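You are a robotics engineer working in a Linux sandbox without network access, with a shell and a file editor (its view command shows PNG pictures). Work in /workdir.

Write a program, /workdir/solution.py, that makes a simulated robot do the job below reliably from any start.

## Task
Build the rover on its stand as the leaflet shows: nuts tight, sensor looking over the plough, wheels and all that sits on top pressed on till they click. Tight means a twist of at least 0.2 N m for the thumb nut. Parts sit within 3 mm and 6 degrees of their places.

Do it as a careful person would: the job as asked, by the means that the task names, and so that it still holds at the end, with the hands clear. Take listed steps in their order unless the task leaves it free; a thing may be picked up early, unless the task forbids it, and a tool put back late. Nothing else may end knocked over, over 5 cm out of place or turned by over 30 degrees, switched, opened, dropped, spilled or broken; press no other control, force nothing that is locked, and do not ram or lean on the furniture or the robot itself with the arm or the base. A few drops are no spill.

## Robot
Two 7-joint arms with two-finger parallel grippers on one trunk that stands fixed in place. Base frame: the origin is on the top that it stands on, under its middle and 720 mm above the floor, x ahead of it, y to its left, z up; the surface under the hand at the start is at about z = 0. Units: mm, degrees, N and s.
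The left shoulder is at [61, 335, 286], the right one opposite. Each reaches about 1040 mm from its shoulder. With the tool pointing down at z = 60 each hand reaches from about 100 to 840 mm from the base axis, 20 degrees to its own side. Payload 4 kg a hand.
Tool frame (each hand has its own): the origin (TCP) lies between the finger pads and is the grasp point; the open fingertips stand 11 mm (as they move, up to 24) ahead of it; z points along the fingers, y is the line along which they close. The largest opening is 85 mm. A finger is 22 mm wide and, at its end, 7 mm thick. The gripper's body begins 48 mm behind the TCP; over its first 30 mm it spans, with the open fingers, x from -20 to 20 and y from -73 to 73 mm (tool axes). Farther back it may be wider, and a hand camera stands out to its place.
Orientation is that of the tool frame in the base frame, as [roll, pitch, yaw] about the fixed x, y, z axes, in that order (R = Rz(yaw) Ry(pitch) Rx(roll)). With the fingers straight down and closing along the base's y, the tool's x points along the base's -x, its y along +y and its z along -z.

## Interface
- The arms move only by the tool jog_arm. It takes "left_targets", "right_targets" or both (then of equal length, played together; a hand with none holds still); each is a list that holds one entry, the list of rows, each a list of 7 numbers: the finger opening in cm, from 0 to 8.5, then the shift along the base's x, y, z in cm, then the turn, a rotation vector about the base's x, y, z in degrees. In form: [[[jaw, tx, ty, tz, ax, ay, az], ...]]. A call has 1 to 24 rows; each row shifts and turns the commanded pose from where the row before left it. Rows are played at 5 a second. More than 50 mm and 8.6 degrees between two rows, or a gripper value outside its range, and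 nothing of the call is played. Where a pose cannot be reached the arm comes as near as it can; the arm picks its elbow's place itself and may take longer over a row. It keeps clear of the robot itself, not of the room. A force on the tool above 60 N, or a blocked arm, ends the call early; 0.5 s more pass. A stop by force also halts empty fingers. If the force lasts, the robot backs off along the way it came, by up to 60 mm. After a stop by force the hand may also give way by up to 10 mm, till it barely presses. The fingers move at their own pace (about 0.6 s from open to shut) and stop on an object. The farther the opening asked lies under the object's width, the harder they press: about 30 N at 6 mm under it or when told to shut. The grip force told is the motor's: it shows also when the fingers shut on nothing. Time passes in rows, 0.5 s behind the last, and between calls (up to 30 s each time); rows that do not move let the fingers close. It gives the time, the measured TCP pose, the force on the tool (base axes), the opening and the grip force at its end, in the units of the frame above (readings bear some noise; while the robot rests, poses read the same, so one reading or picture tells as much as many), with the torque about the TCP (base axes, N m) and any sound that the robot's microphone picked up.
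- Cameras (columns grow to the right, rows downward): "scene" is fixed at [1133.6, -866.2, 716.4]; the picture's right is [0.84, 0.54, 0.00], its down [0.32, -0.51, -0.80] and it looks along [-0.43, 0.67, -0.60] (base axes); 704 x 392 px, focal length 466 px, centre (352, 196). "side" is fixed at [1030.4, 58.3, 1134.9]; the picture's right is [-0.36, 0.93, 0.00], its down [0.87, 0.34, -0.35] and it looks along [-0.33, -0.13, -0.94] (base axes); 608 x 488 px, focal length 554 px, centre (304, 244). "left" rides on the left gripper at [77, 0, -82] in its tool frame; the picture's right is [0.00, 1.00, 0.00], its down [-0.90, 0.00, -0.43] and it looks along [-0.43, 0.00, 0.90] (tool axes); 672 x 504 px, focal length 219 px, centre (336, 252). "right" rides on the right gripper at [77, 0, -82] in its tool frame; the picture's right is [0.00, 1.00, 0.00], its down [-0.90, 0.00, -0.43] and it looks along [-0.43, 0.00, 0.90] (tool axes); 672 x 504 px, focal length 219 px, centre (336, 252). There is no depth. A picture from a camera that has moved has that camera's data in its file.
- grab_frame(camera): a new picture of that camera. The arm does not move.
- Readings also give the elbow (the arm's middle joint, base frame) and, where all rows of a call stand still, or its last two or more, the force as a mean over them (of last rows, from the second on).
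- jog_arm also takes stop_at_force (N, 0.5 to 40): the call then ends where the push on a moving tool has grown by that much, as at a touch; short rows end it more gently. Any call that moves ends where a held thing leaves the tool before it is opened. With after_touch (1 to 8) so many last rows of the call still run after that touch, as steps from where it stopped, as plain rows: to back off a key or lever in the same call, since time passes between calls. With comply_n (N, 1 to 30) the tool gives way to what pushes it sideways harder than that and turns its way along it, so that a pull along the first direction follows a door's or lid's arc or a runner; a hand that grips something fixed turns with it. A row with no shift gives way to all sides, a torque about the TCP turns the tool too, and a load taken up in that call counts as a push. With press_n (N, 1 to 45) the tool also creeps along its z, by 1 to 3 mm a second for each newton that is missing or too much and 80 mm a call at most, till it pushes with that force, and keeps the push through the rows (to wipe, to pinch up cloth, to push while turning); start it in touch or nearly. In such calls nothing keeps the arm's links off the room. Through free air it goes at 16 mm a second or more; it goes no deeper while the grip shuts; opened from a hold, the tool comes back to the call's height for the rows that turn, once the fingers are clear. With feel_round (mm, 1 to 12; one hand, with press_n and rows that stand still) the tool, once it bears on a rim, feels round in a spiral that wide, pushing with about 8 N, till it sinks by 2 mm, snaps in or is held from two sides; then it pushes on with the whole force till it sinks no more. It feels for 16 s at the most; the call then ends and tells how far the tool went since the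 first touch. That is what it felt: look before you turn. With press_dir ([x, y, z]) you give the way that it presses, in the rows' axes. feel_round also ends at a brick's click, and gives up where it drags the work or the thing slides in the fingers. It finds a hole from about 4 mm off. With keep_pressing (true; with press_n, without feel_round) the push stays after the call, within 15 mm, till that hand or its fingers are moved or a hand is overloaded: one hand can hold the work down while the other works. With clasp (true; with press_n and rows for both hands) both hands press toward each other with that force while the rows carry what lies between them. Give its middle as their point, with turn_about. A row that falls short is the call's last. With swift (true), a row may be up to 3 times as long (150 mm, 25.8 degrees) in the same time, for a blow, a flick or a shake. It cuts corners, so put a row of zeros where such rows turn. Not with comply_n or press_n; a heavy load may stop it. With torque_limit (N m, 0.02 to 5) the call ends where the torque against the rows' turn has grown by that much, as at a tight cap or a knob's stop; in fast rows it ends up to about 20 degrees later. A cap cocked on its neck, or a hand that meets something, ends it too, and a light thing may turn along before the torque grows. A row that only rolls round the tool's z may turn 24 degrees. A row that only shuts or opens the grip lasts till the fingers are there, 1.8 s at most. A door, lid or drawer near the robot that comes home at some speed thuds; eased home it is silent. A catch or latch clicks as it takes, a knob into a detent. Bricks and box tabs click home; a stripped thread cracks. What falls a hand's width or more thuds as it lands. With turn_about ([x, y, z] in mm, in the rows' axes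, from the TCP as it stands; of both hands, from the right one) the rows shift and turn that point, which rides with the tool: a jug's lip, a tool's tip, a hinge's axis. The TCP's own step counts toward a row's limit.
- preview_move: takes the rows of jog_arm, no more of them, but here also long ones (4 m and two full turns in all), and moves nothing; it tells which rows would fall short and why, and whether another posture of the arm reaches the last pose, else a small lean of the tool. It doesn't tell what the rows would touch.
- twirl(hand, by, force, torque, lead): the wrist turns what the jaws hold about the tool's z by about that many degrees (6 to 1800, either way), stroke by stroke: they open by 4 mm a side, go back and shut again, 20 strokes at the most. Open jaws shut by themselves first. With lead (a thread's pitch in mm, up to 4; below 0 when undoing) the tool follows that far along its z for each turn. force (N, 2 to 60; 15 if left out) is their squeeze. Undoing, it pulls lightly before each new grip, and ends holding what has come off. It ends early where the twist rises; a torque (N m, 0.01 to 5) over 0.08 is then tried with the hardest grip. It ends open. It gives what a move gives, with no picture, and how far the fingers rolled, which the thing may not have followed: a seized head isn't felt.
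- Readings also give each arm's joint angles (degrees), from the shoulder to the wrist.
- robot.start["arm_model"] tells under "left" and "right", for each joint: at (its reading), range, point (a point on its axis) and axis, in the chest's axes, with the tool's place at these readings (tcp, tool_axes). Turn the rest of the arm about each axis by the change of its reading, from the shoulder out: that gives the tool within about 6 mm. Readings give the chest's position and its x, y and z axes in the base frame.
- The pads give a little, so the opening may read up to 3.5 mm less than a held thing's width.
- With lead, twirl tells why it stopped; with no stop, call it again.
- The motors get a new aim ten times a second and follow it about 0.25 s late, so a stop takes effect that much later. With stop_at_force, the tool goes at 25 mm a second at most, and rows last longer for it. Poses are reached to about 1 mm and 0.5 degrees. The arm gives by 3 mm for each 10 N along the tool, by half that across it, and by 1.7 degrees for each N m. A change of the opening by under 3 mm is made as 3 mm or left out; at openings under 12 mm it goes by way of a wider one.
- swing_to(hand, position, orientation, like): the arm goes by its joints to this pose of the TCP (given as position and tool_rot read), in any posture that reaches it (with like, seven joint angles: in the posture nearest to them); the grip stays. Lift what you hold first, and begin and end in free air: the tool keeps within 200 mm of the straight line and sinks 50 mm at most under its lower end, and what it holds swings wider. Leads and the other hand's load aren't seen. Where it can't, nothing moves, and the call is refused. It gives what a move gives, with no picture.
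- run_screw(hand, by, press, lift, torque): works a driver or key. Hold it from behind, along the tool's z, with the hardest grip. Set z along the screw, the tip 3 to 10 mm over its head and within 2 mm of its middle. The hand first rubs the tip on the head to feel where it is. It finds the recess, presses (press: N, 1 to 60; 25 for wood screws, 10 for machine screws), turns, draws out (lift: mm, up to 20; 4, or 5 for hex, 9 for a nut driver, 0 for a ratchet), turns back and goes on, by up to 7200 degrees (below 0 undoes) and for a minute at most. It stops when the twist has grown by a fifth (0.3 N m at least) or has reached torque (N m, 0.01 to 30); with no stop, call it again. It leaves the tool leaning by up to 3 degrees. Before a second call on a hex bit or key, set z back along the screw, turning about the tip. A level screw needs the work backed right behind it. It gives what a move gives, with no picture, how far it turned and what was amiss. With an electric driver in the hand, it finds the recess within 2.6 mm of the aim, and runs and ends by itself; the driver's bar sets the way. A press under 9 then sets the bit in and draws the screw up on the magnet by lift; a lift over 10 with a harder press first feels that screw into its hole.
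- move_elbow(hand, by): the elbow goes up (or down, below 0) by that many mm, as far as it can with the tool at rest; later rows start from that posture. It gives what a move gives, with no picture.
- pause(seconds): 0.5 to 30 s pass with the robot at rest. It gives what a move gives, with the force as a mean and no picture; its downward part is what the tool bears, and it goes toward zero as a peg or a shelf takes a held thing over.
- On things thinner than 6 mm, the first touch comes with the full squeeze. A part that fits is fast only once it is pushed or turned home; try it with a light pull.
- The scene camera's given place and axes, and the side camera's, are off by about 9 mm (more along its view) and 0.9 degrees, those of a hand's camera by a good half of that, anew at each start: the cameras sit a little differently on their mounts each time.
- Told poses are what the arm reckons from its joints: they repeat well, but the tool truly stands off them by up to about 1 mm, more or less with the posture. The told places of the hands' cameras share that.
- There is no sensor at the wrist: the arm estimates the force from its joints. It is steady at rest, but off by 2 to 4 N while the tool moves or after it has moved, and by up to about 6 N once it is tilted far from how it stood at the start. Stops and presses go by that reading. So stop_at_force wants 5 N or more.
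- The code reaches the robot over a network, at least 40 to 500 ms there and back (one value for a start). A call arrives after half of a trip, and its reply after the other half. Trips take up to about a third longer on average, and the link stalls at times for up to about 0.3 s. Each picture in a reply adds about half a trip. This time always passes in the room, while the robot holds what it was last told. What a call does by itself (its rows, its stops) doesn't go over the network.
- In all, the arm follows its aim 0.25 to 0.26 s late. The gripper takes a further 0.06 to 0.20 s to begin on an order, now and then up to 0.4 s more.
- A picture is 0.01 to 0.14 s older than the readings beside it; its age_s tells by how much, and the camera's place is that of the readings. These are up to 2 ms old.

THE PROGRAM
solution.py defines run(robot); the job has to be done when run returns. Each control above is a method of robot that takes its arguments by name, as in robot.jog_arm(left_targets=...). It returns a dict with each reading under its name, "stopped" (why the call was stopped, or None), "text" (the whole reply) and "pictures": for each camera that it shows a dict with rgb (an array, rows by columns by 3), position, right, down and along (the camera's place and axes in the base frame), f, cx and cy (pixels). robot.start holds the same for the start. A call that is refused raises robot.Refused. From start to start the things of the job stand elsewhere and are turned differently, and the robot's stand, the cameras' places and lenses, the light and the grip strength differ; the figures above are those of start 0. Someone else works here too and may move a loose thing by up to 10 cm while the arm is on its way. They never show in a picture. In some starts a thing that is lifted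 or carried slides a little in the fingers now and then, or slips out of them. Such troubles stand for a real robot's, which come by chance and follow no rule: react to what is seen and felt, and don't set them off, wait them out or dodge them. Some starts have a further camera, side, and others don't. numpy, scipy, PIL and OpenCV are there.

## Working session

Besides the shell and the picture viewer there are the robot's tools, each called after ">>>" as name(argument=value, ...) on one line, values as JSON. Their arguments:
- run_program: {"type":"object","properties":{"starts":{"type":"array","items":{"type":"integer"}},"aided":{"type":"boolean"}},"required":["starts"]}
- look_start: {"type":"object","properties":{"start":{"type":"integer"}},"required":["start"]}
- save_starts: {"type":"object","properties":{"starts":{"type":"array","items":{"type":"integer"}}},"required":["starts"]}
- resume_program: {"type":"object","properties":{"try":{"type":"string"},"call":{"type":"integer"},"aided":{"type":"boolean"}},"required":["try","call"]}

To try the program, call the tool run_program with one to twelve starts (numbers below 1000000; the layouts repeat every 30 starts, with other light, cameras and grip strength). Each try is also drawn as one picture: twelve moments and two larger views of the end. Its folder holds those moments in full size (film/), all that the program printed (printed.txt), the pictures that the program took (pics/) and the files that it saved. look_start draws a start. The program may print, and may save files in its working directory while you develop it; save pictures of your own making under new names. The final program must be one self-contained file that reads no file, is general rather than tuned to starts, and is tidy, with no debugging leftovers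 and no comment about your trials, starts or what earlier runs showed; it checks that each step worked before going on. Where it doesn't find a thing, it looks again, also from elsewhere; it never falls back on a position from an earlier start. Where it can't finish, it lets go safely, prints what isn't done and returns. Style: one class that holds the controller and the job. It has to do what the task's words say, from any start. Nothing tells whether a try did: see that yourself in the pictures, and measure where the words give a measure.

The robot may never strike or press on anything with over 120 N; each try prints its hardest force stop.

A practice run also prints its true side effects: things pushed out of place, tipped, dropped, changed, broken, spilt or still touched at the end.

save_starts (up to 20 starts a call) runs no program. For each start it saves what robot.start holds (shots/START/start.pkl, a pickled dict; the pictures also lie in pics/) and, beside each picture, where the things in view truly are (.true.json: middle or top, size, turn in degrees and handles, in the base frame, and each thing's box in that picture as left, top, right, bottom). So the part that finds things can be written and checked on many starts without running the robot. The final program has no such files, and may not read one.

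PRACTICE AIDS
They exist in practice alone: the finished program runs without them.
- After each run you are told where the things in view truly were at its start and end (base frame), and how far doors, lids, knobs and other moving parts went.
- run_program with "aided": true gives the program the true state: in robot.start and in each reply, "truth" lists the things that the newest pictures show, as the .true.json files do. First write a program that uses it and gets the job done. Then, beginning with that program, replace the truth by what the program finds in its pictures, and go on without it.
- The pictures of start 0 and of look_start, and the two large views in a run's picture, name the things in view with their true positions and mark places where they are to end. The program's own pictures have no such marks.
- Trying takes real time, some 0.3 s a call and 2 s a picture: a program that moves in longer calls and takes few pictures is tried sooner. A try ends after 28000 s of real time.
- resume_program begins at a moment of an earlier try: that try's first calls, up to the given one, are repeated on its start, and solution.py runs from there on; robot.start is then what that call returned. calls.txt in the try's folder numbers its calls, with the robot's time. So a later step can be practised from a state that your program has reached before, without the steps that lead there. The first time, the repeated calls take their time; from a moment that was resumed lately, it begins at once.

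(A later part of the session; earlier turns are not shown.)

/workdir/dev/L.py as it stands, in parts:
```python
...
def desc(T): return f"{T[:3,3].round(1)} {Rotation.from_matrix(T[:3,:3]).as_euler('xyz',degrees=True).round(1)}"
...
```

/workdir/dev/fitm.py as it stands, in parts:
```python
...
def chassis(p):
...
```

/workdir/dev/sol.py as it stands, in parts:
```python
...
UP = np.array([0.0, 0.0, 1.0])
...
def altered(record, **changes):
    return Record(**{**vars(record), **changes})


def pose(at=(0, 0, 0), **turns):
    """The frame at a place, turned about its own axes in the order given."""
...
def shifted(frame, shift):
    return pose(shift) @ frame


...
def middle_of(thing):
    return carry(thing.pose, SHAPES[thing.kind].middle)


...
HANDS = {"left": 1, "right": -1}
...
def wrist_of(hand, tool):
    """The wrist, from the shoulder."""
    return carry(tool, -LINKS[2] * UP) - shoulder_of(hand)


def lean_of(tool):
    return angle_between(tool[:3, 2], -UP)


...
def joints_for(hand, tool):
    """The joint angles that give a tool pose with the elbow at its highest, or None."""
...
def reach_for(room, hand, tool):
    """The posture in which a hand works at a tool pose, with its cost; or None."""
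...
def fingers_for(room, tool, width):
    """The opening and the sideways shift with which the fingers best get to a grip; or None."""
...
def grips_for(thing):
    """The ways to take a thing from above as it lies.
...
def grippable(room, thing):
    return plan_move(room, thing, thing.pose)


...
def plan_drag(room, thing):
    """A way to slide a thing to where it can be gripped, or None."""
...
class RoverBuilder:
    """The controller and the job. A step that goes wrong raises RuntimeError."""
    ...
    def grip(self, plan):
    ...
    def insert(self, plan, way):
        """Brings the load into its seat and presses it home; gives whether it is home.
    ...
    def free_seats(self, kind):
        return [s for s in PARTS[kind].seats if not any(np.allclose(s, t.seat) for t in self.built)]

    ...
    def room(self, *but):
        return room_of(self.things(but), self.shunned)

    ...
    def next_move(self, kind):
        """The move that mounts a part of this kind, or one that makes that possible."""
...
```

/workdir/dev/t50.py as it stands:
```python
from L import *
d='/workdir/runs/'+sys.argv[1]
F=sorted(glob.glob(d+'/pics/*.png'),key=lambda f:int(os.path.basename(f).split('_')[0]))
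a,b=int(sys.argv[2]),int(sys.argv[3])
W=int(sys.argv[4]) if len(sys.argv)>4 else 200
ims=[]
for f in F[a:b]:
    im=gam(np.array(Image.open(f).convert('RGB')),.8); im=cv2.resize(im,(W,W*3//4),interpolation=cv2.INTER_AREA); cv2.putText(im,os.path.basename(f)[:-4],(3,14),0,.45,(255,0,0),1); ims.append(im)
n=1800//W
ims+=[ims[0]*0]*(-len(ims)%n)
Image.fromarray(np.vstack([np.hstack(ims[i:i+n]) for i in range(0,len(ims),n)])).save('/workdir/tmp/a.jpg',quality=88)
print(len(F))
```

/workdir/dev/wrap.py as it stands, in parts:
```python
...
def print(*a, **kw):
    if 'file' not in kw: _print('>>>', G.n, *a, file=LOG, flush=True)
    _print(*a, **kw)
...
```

```bash
cd /workdir/dev && python t50.py 042_start102 53 59 600; sed -n 290,325p ../runs/042_start102/calls.txt; cat L.py; cat wrap.py; cat ../mk.sh; cat rep.py
```

```text
107
290 725.8 s jog_arm
291 727.9 s jog_arm
292 728.2 s grab_frame
293 737.7 s swing_to
294 738.7 s jog_arm
295 739.0 s grab_frame
296 740.7 s jog_arm
297 744.4 s jog_arm
298 746.2 s jog_arm
299 748.8 s jog_arm
300 750.8 s jog_arm
301 752.5 s jog_arm
302 757.5 s swing_to
303 757.8 s grab_frame
304 763.2 s swing_to
305 763.5 s grab_frame
306 768.7 s swing_to
307 769.0 s grab_frame
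308 774.5 s swing_to
309 774.9 s grab_frame
310 781.0 s jog_arm
311 788.8 s jog_arm
312 789.8 s jog_arm
313 803.4 s swing_to
314 803.8 s grab_frame
315 809.2 s swing_to
316 809.5 s grab_frame
317 814.7 s swing_to
318 815.0 s grab_frame
319 820.4 s swing_to
320 820.7 s grab_frame
321 831.5 s jog_arm
322 832.5 s jog_arm
323 846.0 s swing_to
324 846.3 s grab_frame
325 851.7 s swing_to
import pickle,sys,glob,time,os
os.environ['OMP_NUM_THREADS']='1';os.environ['OPENBLAS_NUM_THREADS']='1'
sys.path.insert(0,'/workdir/dev')
from u import sheet,gam
open('/workdir/dev/sol.py','w').write(''.join(open(f).read() for f in sorted(glob.glob('/workdir/src/s*.py'))))
from sol import *
import sol
np.set_printoptions(precision=2,suppress=True,linewidth=200)
NAMES={'drive motor':'motor','motor clamp':'clamp','rover battery':'battery','thumb nut':'nut','rover wheel':'wheel','deck':'deck','controller':'controller','plough':'plough'}
def tool_of(p):
    h=p['cam']; T=pose(p['state'][h+'_position']); T[:3,:3]=Rotation.from_euler('xyz',p['state'][h+'_tool_rot'],degrees=True).as_matrix(); return T
def mk(p,mount=np.eye(4)):
    v=view_of(p,mount,tool_of(p),p['state'][p['cam']+'_width']) if p['cam'] in('left','right') else view_of(p)
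    v.cam=p['cam']; v.tag=p['tag']; return v
def shots(i,run=13): return pickle.load(open(f'/workdir/runs/{run:03d}_start{i}/shots.pkl','rb'))
def starts(i):
    s=pickle.load(open(f'/workdir/shots/{i}/start.pkl','rb')); return [dict(p,cam=c,tag='start',state=s) for c,p in s['pictures'].items()]
def truth(S):
    return list({(t['name'],tuple(t['centre'])):t for s in S for t in s['truth'] or []}.values())
def draw(v,things,scale=2,crop=None):
    im=cv2.resize(gam(np.clip(v.image,0,255).astype('u1'),.8),None,fx=scale,fy=scale,interpolation=cv2.INTER_CUBIC)
    for k,T in things:
        for q in project(v,carry(T,outline_of(SHAPES[k],T,v)[0])): cv2.circle(im,tuple(((q+.5)*scale).astype(int).tolist()),0 if scale<3 else 1,(0,255,0),-1)
    if crop:
        c=((project(v,carry(things[0][1],SHAPES[things[0][0]].middle))+.5)*scale); im=cv2.getRectSubPix(im,(crop,crop),tuple(np.clip(c,0,[im.shape[1]-1,im.shape[0]-1]).round().tolist()))
    return im
def desc(T): return f"{T[:3,3].round(1)} {Rotation.from_matrix(T[:3,:3]).as_euler('xyz',degrees=True).round(1)}"
import json
from PIL import Image
class Run:
    def __init__(s,name):
        s.d=glob.glob(f'/workdir/runs/{name}')[0]; vars(s).update(pickle.load(open(s.d+'/log.pkl','rb'))); s.V={v['n']:v for v in s.views}
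    def view(s,n):
        m=s.V[n]; F=sorted([f[:-4] for f in glob.glob(s.d+'/pics/*.png') if not os.path.basename(f).startswith('000')],key=lambda f:int(os.path.basename(f).split('_')[0])); f=F[len(F)-len(s.views)+list(s.V).index(n)]; assert f.endswith(m['hand']); p=json.load(open(f+'.json')); p['rgb']=np.array(Image.open(f+'.png').convert('RGB'))
        v=view_of(p,m['mount'],m['tool'],m['width']); v.tool=m['tool']; v.truth=m['truth']; v.n=n; v.width=m['width']; v.hand=m['hand']; return v
    def at(s,n): return [f for f in s.fits if f['n']==n]
    def builder(s,n):
        b=RoverBuilder(Record(start=None)); vars(b).update([c for k,c in s.cks if k<=n][-1]); return b
def zoom(v,things,p,w=160,size=640,mask=True):
    c=project(v,np.array(p,float)); sc=size/w; M=np.array([[sc,0,size/2-sc*c[0]],[0,sc,size/2-sc*c[1]]])
    im=cv2.warpAffine(gam(np.clip(v.image,0,255).astype('u1'),.7),M,(size,size),flags=cv2.INTER_CUBIC)
    if mask:
        m=cv2.warpAffine(v.open*255,M,(size,size))>127; im[m^np.roll(m,1,0)|m^np.roll(m,1,1)]=(0,128,255)
    for (k,T),col in zip(things,[(0,255,0),(255,0,0),(255,0,255)]*9):
        for q in project(v,carry(T,outline_of(SHAPES[k] if isinstance(k,str) else k,T,v)[0])): cv2.circle(im,tuple((M@[*q,1]).round().astype(int).tolist()),1,col,-1)
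    return im
COL=[(30,30,30),(200,200,200),(40,80,220),(220,30,30),(30,160,60),(220,190,20),(130,130,150),(160,120,120)]
def topmap(b,extra=(),sc=0.55):
    y0=b.chassis.pose[1,3]+620; im=np.full((int(780*sc),int(1240*sc),3),(235,215,180),'u1')
    px=lambda P:np.c_[(y0-P[:,1])*sc,(960-P[:,0])*sc].round().astype('i4')
    L=[(carry(t.pose,p.corners),p.colour) for t in b.things() for p in SHAPES[t.kind].prisms if p.solid]
    for C,c in sorted(L,key=lambda a:a[0][:,2].max()): cv2.fillConvexPoly(im,cv2.convexHull(px(C)),COL[c])
    for h in HANDS: cv2.circle(im,tuple(px(shoulder_of(h)[None])[0].tolist()),int(723*sc),(0,0,0),1)
    for sh,T in extra:
        for p in sh.prisms: cv2.polylines(im,[cv2.convexHull(px(carry(T,p.corners)))],True,(255,0,255),1)
    return im
def stock(i):
    b=RoverBuilder(Record(start=None)); vars(b).update(pickle.load(open('/workdir/dev/B13.pkl','rb'))[i])
    for t in b.loose: t.pose=levelled(t.pose)
    return b
def rv(R,i):
    r=R.reviews[i]; b=RoverBuilder(Record(start=None)); vars(b).update(pickle.loads(pickle.dumps(r['b']))); return b,[R.view(n) for n in r['ns']],r
def surveyed(name):
    R=Run(name); n=R.cks[0][0]; b=R.builder(n)
    views=[R.view(k) for k in R.V if k<=n][:12]
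    return R,b,[altered(v,pose=v.told@b.mounts[v.hand]) for v in views]


# ======================= development logging (not part of the program)
import pickle, os, sys, time, copy, traceback, resource
np.set_printoptions(precision=1, suppress=True, linewidth=220)
G = Record(n=0, reviews=[], views=[], fits=[], cks=[], b=None, truth=None, t0=time.time())
def dl(A, B):
    D = inv(A) @ B
    return '[' + ' '.join(f'{x:.1f}' for x in D[:3, 3]) + '|' + ' '.join(f'{x:.1f}' for x in turn_of(D)) + ']'
def dw(A, B):
    return '[' + ' '.join(f'{x:.1f}' for x in (B - A)[:3, 3]) + '|' + ' '.join(f'{x:.1f}' for x in turn_of(B @ inv(A))) + ']'
LOG = open('log.txt', 'w')
def log(*a):
    print(*a, file=LOG, flush=True)
class Proxy:
    def __init__(s, r): s.r = r; s.start = r.start; s.Refused = r.Refused; s.hard = ''
    def __getattr__(s, k):
        def f(**kw):
            try: r = getattr(s.r, k)(**kw)
            except s.Refused as e:
                log('   REFUSED', k, kw, e); raise
            G.n += 1
            if k == 'grab_frame':
                G.truth = r.get('truth'); return r
            h = G.b.hand
            hard = [l for l in r['text'].split('\n') if l.startswith('hardest')]
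            if hard and hard[0] != s.hard: s.hard = hard[0]; log('   !!ARM', G.n, k, hard[0])
            if sys._getframe(3).f_code.co_name == 'push_home':
                ld = G.b.load; T = pose(r[h + '_position']); T[:3, :3] = Rotation.from_euler('xyz', r[h + '_tool_rot'], degrees=True).as_matrix()
                log(f'   push #{G.n}', dw(ld.goal, T @ ld.frame), r[h + '_force'], r['stopped'] or '', r.get('heard') or '')
            elif r['stopped'] or r.get('heard') or 'press_n' in kw or k == 'twirl':
                ld = G.b.load; T = pose(r[h + '_position']); T[:3, :3] = Rotation.from_euler('xyz', r[h + '_tool_rot'], degrees=True).as_matrix()
                log(f'   #{G.n} t{r["time_s"]} {k}', {a: v for a, v in kw.items() if a in ('press_n', 'feel_round', 'stop_at_force', 'by')}, 'off', dw(G.goal, T @ ld.frame) if ld and hasattr(G, 'goal') else r[h + '_position'], 'F', r[h + '_force'], 'w', r[h + '_width'], str(r['stopped'])[:48], 'HEARD ' + str(r['heard']) if r.get('heard') else '', r.get('fingers rolled', ''))
            return r
        return f
_look = RoverBuilder.look
def look(self):
    v = _look(self); v.n = G.n
    G.views.append(dict(n=G.n, hand=self.hand, tool=self.tool(), width=float(self.reading('width')), mount=self.mounts[self.hand], truth=G.truth))
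    return v
RoverBuilder.look = look
_fit = fit
def fit(shape, frame, views, freedom, *a, **kw):
    r = _fit(shape, frame, views, freedom, *a, **kw)
    if sys._getframe(1).f_code.co_name in ('measure_seat', 'measure_rover'):
        log(f'     rover #{views[0].n} {r[1]:.2f}', dw(frame, r[0])); G.fits.append(dict(n=views[0].n, kind='chassis', prior=frame, pose=r[0], match=r[1], by='rover', built=copy.deepcopy(G.b.built)))
    return r
_sighting = sighting
def sighting(kind, frame, views, freedom, **kw):
    r = _sighting(kind, frame, views, freedom, **kw); by = sys._getframe(1).f_code.co_name.replace('near', 'measure_load')
    if (len(views) == 1 or by == 'is_seated' and views) and by not in ('search', 'spot', 'sightings', 'reverse_of', '<genexpr>') and hasattr(views[0], 'n'):
        tr = [np.array(t['centre']) - middle_of(r) for t in G.truth or [] if t['name'].endswith(kind)]
        A = kw.get('axes', np.eye(4))
        m = pose(SHAPES[kind].middle)
        log(f'     {by} #{views[0].n} {kind} {r.match:.2f}', dw(inv(A) @ frame @ m, inv(A) @ r.pose @ m), f'truth{min(tr, key=norm)}' if tr else '')
        G.fits.append(dict(n=views[0].n, kind=kind, prior=frame, pose=r.pose, match=r.match, by=by, screens=copy.deepcopy(views[0].screens)))
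    return r
_next = RoverBuilder.next_move
def next_move(self, kind):
    G.cks.append((G.n, copy.deepcopy({k: v for k, v in vars(self).items() if k not in ('robot', 'state', 'rover')})))
    dump()
    p = _next(self, kind); G.goal = p.goal
    log(f'@{G.n} t{self.state["time_s"]} {kind}: {p.thing.kind} from {p.thing.pose[:3, 3]} to {p.goal[:3, 3]} {p.hand} cost {p.cost:.0f} lean {lean_of(p.thing.pose @ p.grip.aim):.0f}/{lean_of(p.goal @ p.grip.aim):.0f} ' + (f'w{p.grip.width} open {p.take.opening:.0f}/{p.put.opening:.0f} r{np.argmin(tilts_from_rests(p.thing.kind, p.goal))}+{min(tilts_from_rests(p.thing.kind, p.goal)):.0f} {"SEAT" if p.seat is not None else "TABLE"}' if p.grip.width else ('rake ' if p.rakes else '') + 'DRAG'))
    return p
RoverBuilder.next_move = next_move
_review = RoverBuilder.review
def review(self, views, middle, reach, trusted):
    G.reviews.append(dict(ns=[v.n for v in views], middle=middle, reach=reach, trusted=trusted, truth=G.truth, b=copy.deepcopy({k: v for k, v in vars(self).items() if k not in ('robot', 'state', 'rover')})))
    old = [(t, t.lost) for t in self.loose]; t0 = time.process_time()
    _review(self, views, middle, reach, trusted); o = ''
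    for t in self.loose:
        if all(t is not u or l != t.lost for u, l in old):
            tr = [np.array(x['centre']) - middle_of(t) for x in G.truth or [] if x['name'].endswith(t.kind)]; tl = tilts_from_rests(t.kind, t.pose)
            o += f' {t.kind}{"?" if t.lost else ""} {t.match:.2f} {middle_of(t).round().astype(int)} r{np.argmin(tl)}+{min(tl):.0f}' + (f' err{min(map(norm, tr)):.0f}' if tr else '')
    G.reviews[-1]['after'] = copy.deepcopy([t for t in self.loose if all(t is not u for u, l in old)])
    log(f'   review #{G.n} R{len(G.reviews) - 1} v{len(views)} {time.process_time() - t0:.0f}s:{o}')
RoverBuilder.review = review
def dump():
    pickle.dump(dict(views=G.views, fits=G.fits, cks=G.cks, reviews=G.reviews), open('log.pkl', 'wb'))
_print = print
def print(*a, **kw):
    if 'file' not in kw: _print('>>>', G.n, *a, file=LOG, flush=True)
    _print(*a, **kw)
def run(robot):
    b = G.b = RoverBuilder(Proxy(robot))
    if robot.start['time_s'] > 0:
        folder, n = open('/workdir/tmp/resume.txt').read().split(); G.n = int(n)
        vars(b).update([c for k, c in pickle.load(open(f'/workdir/runs/{folder}/log.pkl', 'rb'))['cks'] if k == G.n][0])
        b.rover = shape_of(SHAPES['chassis'].prisms + [altered(p, corners=carry(inv(b.chassis.pose) @ t.pose, p.corners)) for t in b.built for p in SHAPES[t.kind].prisms], 8)
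        RoverBuilder.take_stock = lambda self: None
    try:
        (globals().get('experiment') or RoverBuilder.run)(b)
    except Exception:
        print(traceback.format_exc())
    dump()
    print('built', len(b.built), 't', b.state['time_s'], 'real', round(time.time() - G.t0), 'cpu', round(time.process_time()), 'MB', resource.getrusage(0).ru_maxrss // 1000)
_ml = RoverBuilder.measure_load
def measure_load(self, view):
    old = self.load.frame; _ml(self, view)
    m = pose(SHAPES[self.load.thing.kind].middle)
    if norm(turn_of(self.load.frame @ inv(old))) > 6 or norm(((self.load.frame - old) @ m)[:3, 3]) > 4: log(f'   SWUNG #{view.n} {self.load.thing.kind}', dw(old @ m, self.load.frame @ m))
RoverBuilder.measure_load = measure_load
_cr = RoverBuilder.clear_rack
def clear_rack(self, held):
    old = held.pose; _cr(self, held)
    if held.pose is not old: log(f'   RACK #{G.n}', dw(old, held.pose))
RoverBuilder.clear_rack = clear_rack
#!/bin/bash
cd /workdir; cat src/s*.py "$@" > solution.py; python -c "import solution" ; rm -f log.txt
import glob
def rep(old,new,n=1):
    hits=[(f,open(f).read()) for f in sorted(glob.glob('/workdir/src/s*.py'))]
    c=sum(s.count(old) for f,s in hits)
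    if c==0 or (n and c!=n): print('!!!! MATCHES',c,old[:90]); return
    for f,s in hits:
        if old in s: open(f,'w').write(s.replace(old,new))
def block(first,nxt,new):
    for f in sorted(glob.glob('/workdir/src/s*.py')):
        s=open(f).read()
        if first in s:
            a=s.index(first); b=s.index(nxt,a+1) if nxt else len(s); open(f,'w').write(s[:a]+new+s[b:]); return
    print('!!!! NO BLOCK',first)
```

View /workdir/tmp/a.jpg

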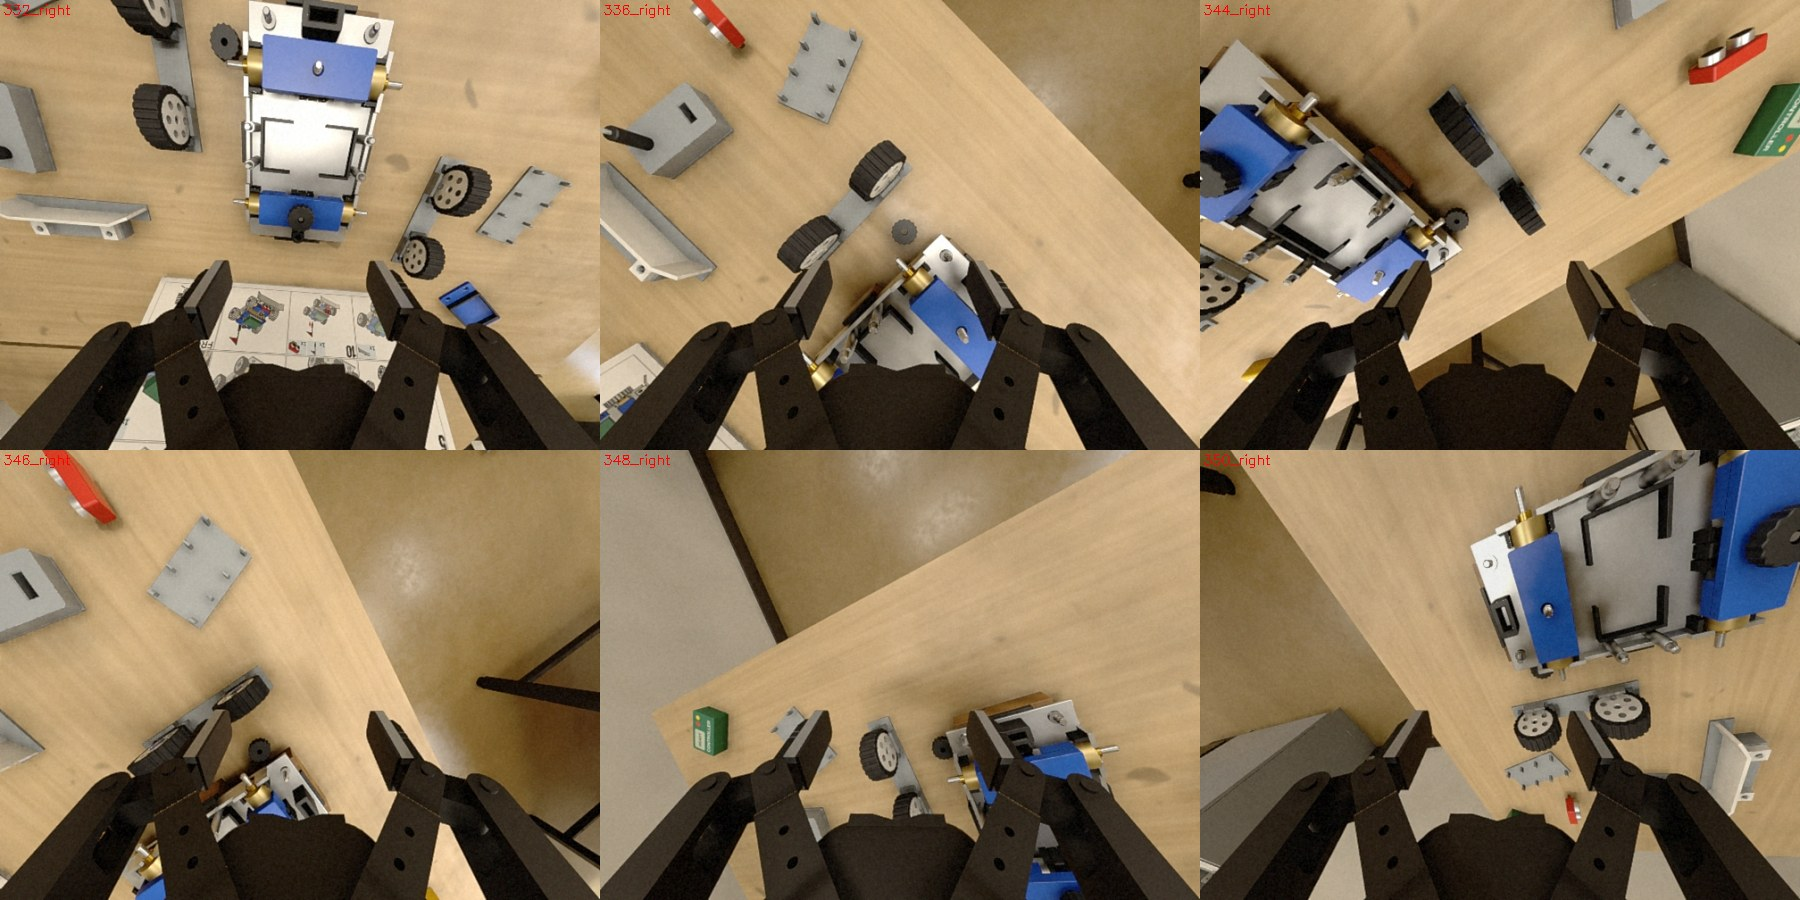

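```bash
cd /workdir/dev && cat t51.py; ls; cat ../src/s1_geometry.py | sed -n 1,183p; nproc
```

```text
from L import *
import solution as S
d='/workdir/runs/'+sys.argv[1]
F=sorted(glob.glob(d+'/pics/*.png'),key=lambda f:int(os.path.basename(f).split('_')[0]))
F=[f for f in F if 0<int(os.path.basename(f).split('_')[0]) and os.path.basename(f).split('_')[1][:-4] in ('left','right')][:int(sys.argv[2])]
print([os.path.basename(f) for f in F])
cam=np.eye(4); cam[:3,:3]=Rotation.from_matrix(np.array([[0,1,0],[-.9,0,-.43],[-.43,0,.9]]).T).as_matrix(); cam[:3,3]=[77,0,-82]
seen={'left':[],'right':[]}
for f in F:
    p=json.load(open(f[:-4]+'.json')); p['rgb']=np.array(Image.open(f).convert('RGB'))
    v=S.view_of(p); seen[os.path.basename(f).split('_')[1][:-4]].append(S.view_of(p,np.eye(4),v.told@inv(cam),85))
b=S.RoverBuilder(S.Record(start={'pictures':{'x':p}}))
b.use=lambda h:None; b.survey=lambda m,r:seen
b.take_stock()
print(b.chassis.pose[:3,3])
for t in b.loose:
    tl=S.tilts_from_rests(t.kind,t.pose); print(t.kind,round(t.match,2),S.middle_of(t).round(),np.argmin(tl),round(min(tl)))
for t in b.fixtures: print(t.kind, desc(t.pose))
for t in b.loose:
    if t.kind=='motor': print(desc(t.pose))
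pickle.dump({k:v for k,v in vars(b).items() if k not in('use','survey','robot','state')},open('/workdir/tmp/b96.pkl','wb'))
B13.pkl
C0.pkl
K13.pkl
L.py
S27.pkl
X13.pkl
ba.py
base.py
brief.sh
col.pkl
dims.txt
drop.py
e1.py
e2.py
e3.py
e4.py
e5.py
e6.py
e7.py
e8.py
e9.py
ed1.py
ed10.py
ed11.py
ed12.py
ed13.py
ed14.py
ed15.py
ed16.py
ed17.py
ed18.py
ed2.py
ed3.py
ed4.py
ed5.py
ed6.py
ed7.py
ed8.py
ed9.py
fit2.py
fit3.py
fitm.py
geom.py
hand.pkl
leaf.py
lg.sh
lint.py
rep.py
sharp.py
sn.sh
sol.py
sum.py
t1.py
t10.py
t11.py
t12.py
t13.py
t14.py
t15.py
t16.py
t17.py
t18.py
t19.py
t2.py
t20.py
t21.py
t22.py
t23.py
t24.py
t25.py
t26.py
t27.py
t28.py
t3.py
t30.py
t31.py
t32.py
t33.py
t34.py
t35.py
t36.py
t37.py
t38.py
t39.py
t4.py
t40.py
t41.py
t42.py
t43.py
t44.py
t45.py
t46.py
t47.py
t48.py
t5.py
t50.py
t51.py
t52.py
t6.py
t7.py
t8.py
t9.py
u.py
v1.py
v2.py
v3.py
v4.py
wrap.py
"""Builds the rover on its stand, step by step as the leaflet shows.

Every thing is modelled as a few coloured convex prisms. The hand cameras find the things by
their colours and measure them by their edges; a planner picks the hand and the grip that suit
both the place where a part lies and its seat. Units are mm, degrees and N; poses are 4 x 4.
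"""
from contextlib import suppress
from functools import lru_cache
from itertools import product
from types import SimpleNamespace as Record

import cv2
import numpy as np
from numpy.linalg import inv, norm
from scipy.optimize import least_squares
from scipy.spatial.distance import cdist
from scipy.spatial.transform import Rotation

# ---------------------------------------------------------------------------------- geometry

UP = np.array([0.0, 0.0, 1.0])
SIDES = (-1, 1)
BLACK, PALE, BLUE, RED, GREEN, YELLOW, METAL, ANY = range(8)


def altered(record, **changes):
    return Record(**{**vars(record), **changes})


def pose(at=(0, 0, 0), **turns):
    """The frame at a place, turned about its own axes in the order given."""
    frame = np.eye(4)
    for axis, angle in turns.items():
        i, j = ("xyz".index(axis) + np.array([1, 2])) % 3
        c, s = np.cos(np.radians(angle)), np.sin(np.radians(angle))
        frame[:, [i, j]] = frame[:, [i, j]] @ [[c, -s], [s, c]]
    frame[:3, 3] = at
    return frame


def motion(steps):
    """The pose for a shift and a rotation vector, or the poses for an array of them."""
    frames = np.tile(np.eye(4), (*steps.shape[:-1], 1, 1))
    turn = Rotation.from_rotvec(steps[..., 3:6].reshape(-1, 3), degrees=True)
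    frames[..., :3, :3] = turn.as_matrix().reshape(*steps.shape[:-1], 3, 3)
    frames[..., :3, 3] = steps[..., :3]
    return frames


def shifted(frame, shift):
    return pose(shift) @ frame


def turned(frame, turn):
    """The pose, turned on the spot by a rotation vector."""
    return motion(np.r_[frame[:3, 3], turn]) @ shifted(frame, -frame[:3, 3])


def turn_of(frame):
    return Rotation.from_matrix(frame[:3, :3]).as_rotvec(degrees=True)


def angle_between(a, b):
    return np.degrees(np.arccos(np.clip(a @ b, -1, 1)))


def carry(frame, points):
    return np.asarray(points, float) @ frame[:3, :3].T + frame[:3, 3]


def unit(vectors):
    return vectors / np.maximum(norm(vectors, axis=-1, keepdims=True), 1e-9)


def span(extent):
    return (-extent, extent) if np.isscalar(extent) else extent


def prism(colour, section, extent, axis=2, smooth=False, solid=True, edged=True):
    """A convex section drawn out along an axis; one that isn't solid only marks its far rim."""
    corners = np.array([np.roll([a, b, c], axis + 1) for c in span(extent) for a, b in section])
    return Record(colour=colour, corners=corners * 1.0, smooth=smooth, solid=solid, edged=edged)


def box(colour, x, y, z, **options):
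    (x0, x1), (y0, y1) = span(x), span(y)
    return prism(colour, [(x0, y0), (x1, y0), (x1, y1), (x0, y1)], z, **options)


def rod(colour, radius, extent, at=(0, 0), **options):
    count = 8 if radius < 5 else 14 if radius < 10 else 24
    angles = (np.arange(count) + 0.5) * 2 * np.pi / count
    radius *= np.pi / count / np.sin(np.pi / count)
    section = np.c_[np.cos(angles), np.sin(angles)] * radius + at
    return prism(colour, section, extent, smooth=True, **options)


def hole(radius, level, at=(0, 0), facing=1, axis=2):
    return rod(ANY, radius, (level - facing, level), at, axis=axis, solid=False)


def faces_of(corners):
    """The outward planes of a prism: its sides, then its two ends."""
    count = len(corners) // 2
    axis, rim = corners[count] - corners[0], corners[:count]
    normals = unit(np.vstack([np.cross(np.roll(rim, -1, 0) - rim, axis), axis, axis]))
    origins = np.vstack([rim, corners[0], corners[count]])
    normals *= np.sign(((origins - corners.mean(0)) * normals).sum(1))[:, None]
    return np.c_[normals, -(normals * origins).sum(1)]


def bulk_of(prisms):
    """What the tests for touching and hiding need of some prisms."""
    faces = [faces_of(p.corners) for p in prisms if p.solid]
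    corners = np.vstack([p.corners for p in prisms])
    middle = (corners.min(0) + corners.max(0)) / 2
    return Record(prisms=prisms, walls=np.vstack(faces), corners=corners, middle=middle,
                  firsts=np.cumsum([0] + [len(f) for f in faces[:-1]]),
                  radius=norm(corners - middle, axis=1).max())


def distance_to(shape, points):
    """How far points lie outside a shape; inside it is below zero."""
    heights = shape.walls[:, :3] @ points.T + shape.walls[:, 3:]
    return np.min([part.max(0) for part in np.split(heights, shape.firsts[1:])], 0)


def hidden_by(shape, eye, points):
    start = (shape.walls[:, :3] @ eye + shape.walls[:, 3] + 0.05).astype("f4")
    end = (points @ shape.walls[:, :3].T + shape.walls[:, 3] + 0.05).astype("f4")
    with np.errstate(all="ignore"):
        crossing = start / (start - end)
    enters = np.where(start > 0, np.where(end > 0, 2, crossing), 0)
    leaves = np.where((start <= 0) & (end > 0), crossing, 1)
    return (np.maximum.reduceat(enters, shape.firsts, 1)
            < np.minimum.reduceat(leaves, shape.firsts, 1)).any(1)


def skin_of(corners, spacing):
    """Points all over a prism, and the number of the face that each lies on."""
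    count = len(corners) // 2
    ends = [list(range(count)), list(range(count, 2 * count))]
    sides = [[i, (i + 1) % count, (i + 1) % count + count, i + count] for i in range(count)]
    points, faces = [], []
    for face, ring in enumerate(sides + ends):
        for k in range(1, len(ring) - 1):
            origin = corners[ring[0]]
            legs = corners[ring[k:k + 2]] - origin
            share = norm(np.cross(*legs)) / 2 / spacing ** 2
            number = int(share + len(points) * 0.618 % 1)
            mix = (np.arange(number)[:, None] + len(faces) + 1) * [0.7549, 0.5698] % 1
            points.append(origin + np.where(mix.sum(1, keepdims=True) > 1, 1 - mix, mix) @ legs)
            faces += [face] * number
    return np.vstack(points), faces


def shape_of(prisms, spacing=2.5):
    """Prisms with their edges and with coloured points on their outside."""
    shape = bulk_of(prisms)
    planes, edges, skin = np.empty((0, 4)), [], []
    for p in prisms:
        n, first, faces = len(p.corners) // 2, len(planes), faces_of(p.corners)
        planes = np.vstack([planes, faces])
        for i in range(n if p.edged else 0):
            j = (i + 1) % n
            kinds = [(i + n, j + n, i, n + 1, True), (i, j, i, n, True),
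                     (j, j + n, i, j, not p.smooth)]
            for a, b, f, g, sharp in kinds if p.solid else [(i + n, j + n, n + 1, n + 1, True)]:
                edges.append((p.corners[a], p.corners[b] - p.corners[a],
                              (first + f, first + g), sharp))
        if p.solid:
            points, on = skin_of(p.corners, spacing)
            skin.append(np.c_[points, faces[on, :3], np.full(len(on), p.colour)])
    skin = np.vstack(skin)
    skin = skin[distance_to(shape, skin[:, :3] + 0.2 * skin[:, 3:6]) > 0.1]
    shape.points, shape.normals, shape.colours = skin[:, :3], skin[:, 3:6], skin[:, 6].astype(int)
    shape.starts, shape.runs, shape.between, shape.sharp = map(np.array, zip(*edges))
    shape.planes = planes
    cloud = np.vstack([shape.corners, shape.points])
    shape.cloud = cloud[np.unique(cloud // (2 * spacing), axis=0, return_index=True)[1]]
    return shape


2
```

```bash
cd /workdir/dev && cp -r ../src ../tmp/src_run42 && PYTHONPATH=/workdir python t51.py 042_start102 12 && cp ../tmp/b96.pkl ../tmp/b102.pkl && cat > t53.py <<'E'
from L import *
def load(n):
    b=RoverBuilder(Record(start=None)); vars(b).update(pickle.load(open(f'/workdir/tmp/b{n}.pkl','rb'))); return b
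def virt(b,kind,count=9,far=None):
    for t in sorted([t for t in b.loose if t.kind==kind],key=lambda t:-norm(t.pose[:3,3]-b.chassis.pose[:3,3]))[:count]:
        s=b.free_seats(kind)[0]; b.loose=[u for u in b.loose if u is not t]; b.built=b.built+[altered(t,pose=b.chassis.pose@s,seat=s)]
def show(p):
    if not p: return None
    A=p.thing.pose@p.grip.aim
    return f"{p.thing.kind} {p.thing.pose[:3,3].round()}->{p.goal[:3,3].round()} {p.hand} cost {p.cost:.1f} w {p.grip.width} open {p.take.opening:.0f} rakes {getattr(p,'rakes',None)} tool {desc(A)}"
if __name__=='__main__':
    b=load(102); nut=min([t for t in b.loose if t.kind=='nut'],key=lambda t:norm(t.pose[:3,3]-b.chassis.pose[:3,3]))
    print('before',show(grippable(b.room(nut),nut)))
    virt(b,'motor'); print('motors',show(grippable(b.room(nut),nut)))
    virt(b,'clamp'); virt(b,'nut',1); print('clamps',show(grippable(b.room(nut),nut)))
    t=time.time(); print(show(b.next_move('nut')),time.time()-t)
    nut.pose=shifted(nut.pose,[-2,-12,0])
    t=time.time(); print(show(plan_drag(b.room(nut),nut)),time.time()-t)
E
python t53.py
```

```text
Traceback (most recent call last):
  File "/workdir/dev/t51.py", line 1, in <module>
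    from L import *
  File "/workdir/dev/L.py", line 4, in <module>
    from u import sheet,gam
  File "/workdir/dev/u.py", line 1, in <module>
    import pickle,numpy as np,cv2,glob,json
ModuleNotFoundError: No module named 'cv2'
python3.13: can't open file '/workdir/dev/t53.py': [Errno 2] No such file or directory
```

```bash
cd /workdir/dev && sed -i 's/import solution as S/import sol as S/; s#/workdir/tmp/b96.pkl#/workdir/tmp/b%s.pkl'"'"'%sys.argv[1].split('"'"'start'"'"')[1]+'"'"'#' t51.py && tail -1 t51.py && python t51.py 042_start102 12 ; cat > t53.py <<'E'
from L import *
def load(n):
    b=RoverBuilder(Record(start=None)); vars(b).update(pickle.load(open(f'/workdir/tmp/b{n}.pkl','rb'))); return b
def virt(b,kind,count=9,far=None):
    for t in sorted([t for t in b.loose if t.kind==kind],key=lambda t:-norm(t.pose[:3,3]-b.chassis.pose[:3,3]))[:count]:
        s=b.free_seats(kind)[0]; b.loose=[u for u in b.loose if u is not t]; b.built=b.built+[altered(t,pose=b.chassis.pose@s,seat=s)]
def show(p):
    if not p: return None
    A=p.thing.pose@p.grip.aim
    return f"{p.thing.kind} {p.thing.pose[:3,3].round()}->{p.goal[:3,3].round()} {p.hand} cost {p.cost:.1f} w {p.grip.width} open {p.take.opening:.0f} rakes {getattr(p,'rakes',None)} tool {desc(A)}"
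if __name__=='__main__':
    b=load(102); nut=min([t for t in b.loose if t.kind=='nut'],key=lambda t:norm(t.pose[:3,3]-b.chassis.pose[:3,3]))
    print('before',show(grippable(b.room(nut),nut)))
    virt(b,'motor'); print('motors',show(grippable(b.room(nut),nut)))
    virt(b,'clamp'); virt(b,'nut',1); print('clamps',show(grippable(b.room(nut),nut)))
    t=time.time(); print(show(b.next_move('nut')),time.time()-t)
    nut.pose=shifted(nut.pose,[-2,-12,0])
    t=time.time(); print(show(plan_drag(b.room(nut),nut)),time.time()-t)
E
python t53.py
```

```text
pickle.dump({k:v for k,v in vars(b).items() if k not in('use','survey','robot','state')},open('/workdir/tmp/b%s.pkl'%sys.argv[1].split('start')[1]+'','wb'))
['004_left.png', '007_left.png', '009_left.png', '012_left.png', '014_left.png', '017_left.png', '021_right.png', '023_right.png', '026_right.png', '028_right.png', '031_right.png', '035_right.png']
[ 641.66 -151.17    0.  ]
battery 0.57 [ 769. -497.   14.] 0 0
deck 0.64 [ 404. -470.    7.] 0 0
controller 0.67 [858. 291.  12.] 0 0
clamp 0.64 [422. 172.   9.] 0 0
clamp 0.62 [ 797. -292.   10.] 0 0
wheel 0.6 [656.  -7.  33.] 0 0
wheel 0.57 [750.  -4.  33.] 0 0
wheel 0.52 [ 520. -321.   33.] 0 0
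wheel 0.49 [ 614. -330.   33.] 0 0
mast 0.74 [606. 203.  65.] 0 94
sensor 0.65 [742. 218.  18.] 0 55
motor 0.63 [754. 125.  16.] 0 0
motor 0.63 [811. 147.  15.] 0 0
motor 0.53 [ 561. -452.   17.] 0 0
motor 0.53 [ 619. -466.   16.] 0 0
nut 0.8 [512. 314.   7.] 0 0
nut 0.56 [727. -63.   8.] 0 0
plough 0.73 [522. 142.  20.] 0 34
leaflet [ 422.2 -160.8    0. ] [ 0.  -0.  -0.2]
plough rack [530.  141.3   0. ] [0.  0.  0.6]
wheel rack [655.6  -7.7   0. ] [0.  0.  2.5]
wheel rack [749.7  -4.8   0. ] [0.  0.  1.5]
wheel rack [ 520.2 -320.2    0. ] [  0.    0.  173.9]
wheel rack [ 613.7 -329.2    0. ] [  0.    0.  174.3]
mast rack [604.4 184.7  -0. ] [ 0.   0.  -6.5]
motor rack [758.2 115.5   0. ] [ 0.   0.  21.7]
motor rack [814.4 137.8   0. ] [ 0.   0.  22.1]
motor rack [ 563.5 -441.9    0. ] [  0.    0.  166.3]
motor rack [ 621.8 -456.1    0. ] [  0.    0.  166.1]
[758.2 115.5  15.9] [ 0.  -0.  21.7]
[814.4 137.8  15.1] [-0.   0.  22.1]
[ 563.5 -441.9   16.6] [  0.    0.  166.3]
[ 621.8 -456.1   16.5] [ -0.   -0.  166.1]
before nut [727. -63.   0.]->[727. -63.   0.] right cost 21.1 w 28 open 44 rakes None tool [727.  -64.6  30.4] [180.   12.  -91.3]
motors None
clamps None
nut [727. -63.   0.]->[762. -63.   0.] right cost 26.0 w 0 open 0 rakes False tool [727.1 -56.3  41.7] [180. -24.  45.] 5.695613384246826
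None 3.6422064304351807
```

```bash
cd /workdir/dev && cat > t54.py <<'E'
from t53 import *
b=load(102); nut=min([t for t in b.loose if t.kind=='nut'],key=lambda t:norm(t.pose[:3,3]-b.chassis.pose[:3,3]))
virt(b,'motor');virt(b,'clamp'); virt(b,'nut',1)
for d in ([0,0,0],[-2,-12,0]):
    nut.pose=shifted(nut.pose,d); print('--',nut.pose[:3,3])
    for t in b.loose:
        if t is not nut and norm(middle_of(t)-middle_of(nut))<220: print(t.kind,middle_of(t).round(),show(grippable(b.room(nut,t),nut)))
    room=b.room(nut)
    for g in sorted(grips_for(nut),key=lambda g:g.cost):
        T=nut.pose@g.aim; f=fingers_for(room,T,g.across)
        if f: print(round(lean_of(T)),desc(T),'fing',round(f.cost,1),{h:(round(norm(wrist_of(h,T))),round(norm(wrist_of(h,shifted(T,75*UP)))),joints_for(h,T) is not None,bool(reach_for(room,h,T))) for h in HANDS})
E
python t54.py; grep -l "next_move" *.py; ls ../runs | sed 's/_start.*//' | uniq -c | tr '\n' ' '
```

```text
-- [727.05 -63.14   0.48]
wheel [656.  -7.  33.] None
wheel [750.  -4.  33.] None
0 [727.1 -63.1  28.6] [-180.     0.    58.7] fing 10.7 {'left': (776, 785, False, False), 'right': (720, 730, True, False)}
0 [727.1 -63.1  28.6] [ 180.     0.  -121.3] fing 10.7 {'left': (776, 785, False, False), 'right': (720, 730, True, False)}
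12 [727.8 -61.9  30.4] [-180.    12.    58.7] fing 7.2 {'left': (779, 788, False, False), 'right': (774, 782, False, False)}
12 [727.8 -61.9  30.4] [ 180.   -12.  -121.3] fing 7.2 {'left': (779, 788, False, False), 'right': (774, 782, False, False)}
24 [728.8 -60.2  31.1] [-180.    24.    58.7] fing 4.6 {'left': (787, 793, False, False), 'right': (826, 832, False, False)}
24 [728.8 -60.2  31.1] [ 180.   -24.  -121.3] fing 4.6 {'left': (787, 793, False, False), 'right': (826, 832, False, False)}
-- [725.05 -75.14   0.48]
wheel [656.  -7.  33.] None
wheel [750.  -4.  33.] None
drop.py
ed1.py
ed3.py
ed7.py
sol.py
t11.py
t16.py
t37.py
t48.py
t52.py
t53.py
wrap.py
      1 002       1 004       1 005       1 006       1 007       1 008       1 009       1 010       1 011       1 012      12 013       2 014       8 015       1 016       1 017       7 018       7 019       7 020       7 021       7 022       7 023       1 024       1 025       7 026       1 027       7 028       7 029       1 030       7 031       7 032       7 033       1 034       1 035       1 036       1 037       1 038       1 039       1 040       7 041       7 042 
```

```bash
cd /workdir/dev && cat t48.py; echo ------; cat drop.py; echo -----; cat t37.py; python - <<'E'
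import pickle,sys
sys.path.insert(0,'.')
from L import *
print(sorted(pickle.load(open('B13.pkl','rb')).keys()))
import glob,os
print([os.path.basename(os.path.dirname(f)) for f in sorted(glob.glob('/workdir/runs/*/log.pkl'))])
E
ls ../shots | tr '\n' ' '
```

```text
from L import *
import re
for d in sorted(glob.glob('/workdir/runs/02[0-6]_start*')+glob.glob('/workdir/runs/019_start*')):
  for n,k in re.findall(r'@(\d+) t\S+ (\w+): .*DRAG',open(d+'/log.txt').read()):
    r=d.split('/')[-1]; b=Run(r).builder(int(n)); t=time.time()
    try: p=b.next_move(k)
    except RuntimeError as e: print(r,n,e); continue
    print(r,n,p.thing.kind,p.hand,p.grip.width,getattr(p,'rakes',None),round(p.cost),lean_of(p.thing.pose@p.grip.aim).round(),(p.goal-p.thing.pose)[:2,3].round(),round(time.time()-t))
------
# ---- test: let things fall
_swing = RoverBuilder.swing
RNG = np.random.default_rng()
TODROP = {k: RNG.integers(len(PARTS[k].seats)) for k in PARTS if RNG.random() < float(open('/workdir/tmp/pdrop.txt').read())}
def swing(self, route):
    if self.load and self.load.thing.kind in TODROP:
        k = self.load.thing.kind; TODROP[k] -= 1
        if TODROP[k] == -1:
            f = RNG.uniform(-0.35, 1.1); n = int(np.clip(f, 0, 1) * (len(route.path) - 1)); step = np.zeros(6)
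            if n > 1:
                T = arm_of(self.hand, route.path[n])[1]
                if f < 0.85: step[:2] = unit((route.ends[1] - T)[:2, 3]) * RNG.uniform(0.5, 2.5)
                _swing(self, Record(ends=[route.ends[0], T], path=route.path[:n + 1]))
            else: self.move(shifted(self.tool(), -RNG.uniform(0, 45) * UP))
            print(f'DROP {k} f{f:.2f} z{lowest(SHAPES[k], self.tool() @ self.load.frame):.0f}')
            self.opening = min(85., self.load.width + 14); self.play(step, 3); self.open_to(0); self.play(np.zeros(6), 2)
    _swing(self, route)
RoverBuilder.swing = swing
SPARE_MOVES = 8
def build(self):
    self.take_stock(); skip = False
    for kind in PARTS:
        if self.free_seats(kind) and not (skip and kind in ('clamp', 'nut', 'wheel', 'controller')):
            try: self.complete(kind); skip = False
            except (RuntimeError, GiveUp) as e:
                print('FAILED', e); skip = True
                for t in self.loose: t.lost = t.lost and t.kind != kind
    self.inspect()
RoverBuilder.build = build

_nm = RoverBuilder.next_move
class GiveUp(Exception): pass
def next_move(self, kind):
    try: p = _nm(self, kind); G.bad = 0; return p
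    except RuntimeError as e:
        G.bad = getattr(G, 'bad', 0) + 1
        if G.bad > 1 or 'found' in str(e): G.bad = 0; raise GiveUp(str(e))
        raise
RoverBuilder.next_move = next_move
def print(*a, **kw):
    if 'file' not in kw: _print('>>>', G.n, *a, file=LOG, flush=True)
    if 'file' in kw or not str(a[0]).startswith(('Trying', 'DROP', 'FAILED', 'built')): _print(*a, **kw)
-----
from L import *
import re
for d in sorted(glob.glob('/workdir/runs/01[6-9]*')+glob.glob('/workdir/runs/02*')):
    nm=d.split('/')[-1]
    try: R=Run(nm)
    except: continue
    L=open(d+'/log.txt').read().split('\n@'); o=''
    for blk in L[1:]:
        if ' plough: plough' not in blk.split('\n')[0] or 'DRAG' in blk.split('\n')[0]: continue
        n=int(blk.split()[0]); F=[f for f in R.fits if f['n']>n and f['by']=='measure_load'][:1]
        got=F and F[0]['kind']=='plough' and f"#{F[0]['n']} " in blk
        b=R.builder(n); th=[t for t in b.loose if t.kind=='plough' and not t.lost][0]; tl=tilts_from_rests('plough',th.pose)
        if got: G=inv(F[0]['prior'])@R.V[F[0]['n']]['tool']
        elif 'slipped' in blk:
            try: G=b.next_move('plough').grip.frame
            except Exception as e: continue
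        else: continue
        tip=carry(G,(0,0,fingertip(4)))
        o+=f" | {n} r{np.argmin(tl)}+{min(tl):.0f} tip{tip.round()} {re.search(r'lean (\S+)',blk)[1]} {'SLIP' if 'slipped' in blk else ''}{' INJ' if 'DROP' in blk.upper().replace('DROPPED','') else ''}"
    print(nm[1:3],nm[9:],o)
[0, 1, 2, 3, 4, 5, 6, 7, 8, 9, 10, 11]
['014_start7', '014_start8', '015_start10', '015_start11', '015_start12', '015_start13', '015_start14', '015_start15', '015_start26', '015_start27', '016_start13', '017_start13', '018_start16', '018_start17', '018_start18', '018_start19', '018_start20', '018_start21', '018_start22', '019_start23', '019_start24', '019_start25', '019_start28', '019_start29', '019_start30', '019_start31', '020_start32', '020_start33', '020_start34', '020_start35', '020_start36', '020_start37', '020_start38', '021_start39', '021_start40', '021_start49', '021_start50', '021_start54', '021_start55', '021_start66', '022_start41', '022_start42', '022_start43', '022_start44', '022_start45', '022_start46', '022_start47', '023_start48', '023_start51', '023_start52', '023_start71', '023_start72', '023_start73', '023_start75', '024_start75', '025_start51', '026_start53', '026_start56', '026_start57', '026_start58', '026_start59', '026_start60', '026_start61', '027_start60', '028_start62', '028_start63', '028_start64', '028_start65', '028_start67', '028_start68', '028_start90', '031_start69', '031_start80', '031_start81', '031_start82', '031_start83', '031_start84', '031_start85']
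0 1 10 11 12 13 14 15 16 17 18 19 2 20 21 22 23 24 25 26 27 28 29 3 4 5 6 7 8 9 
```

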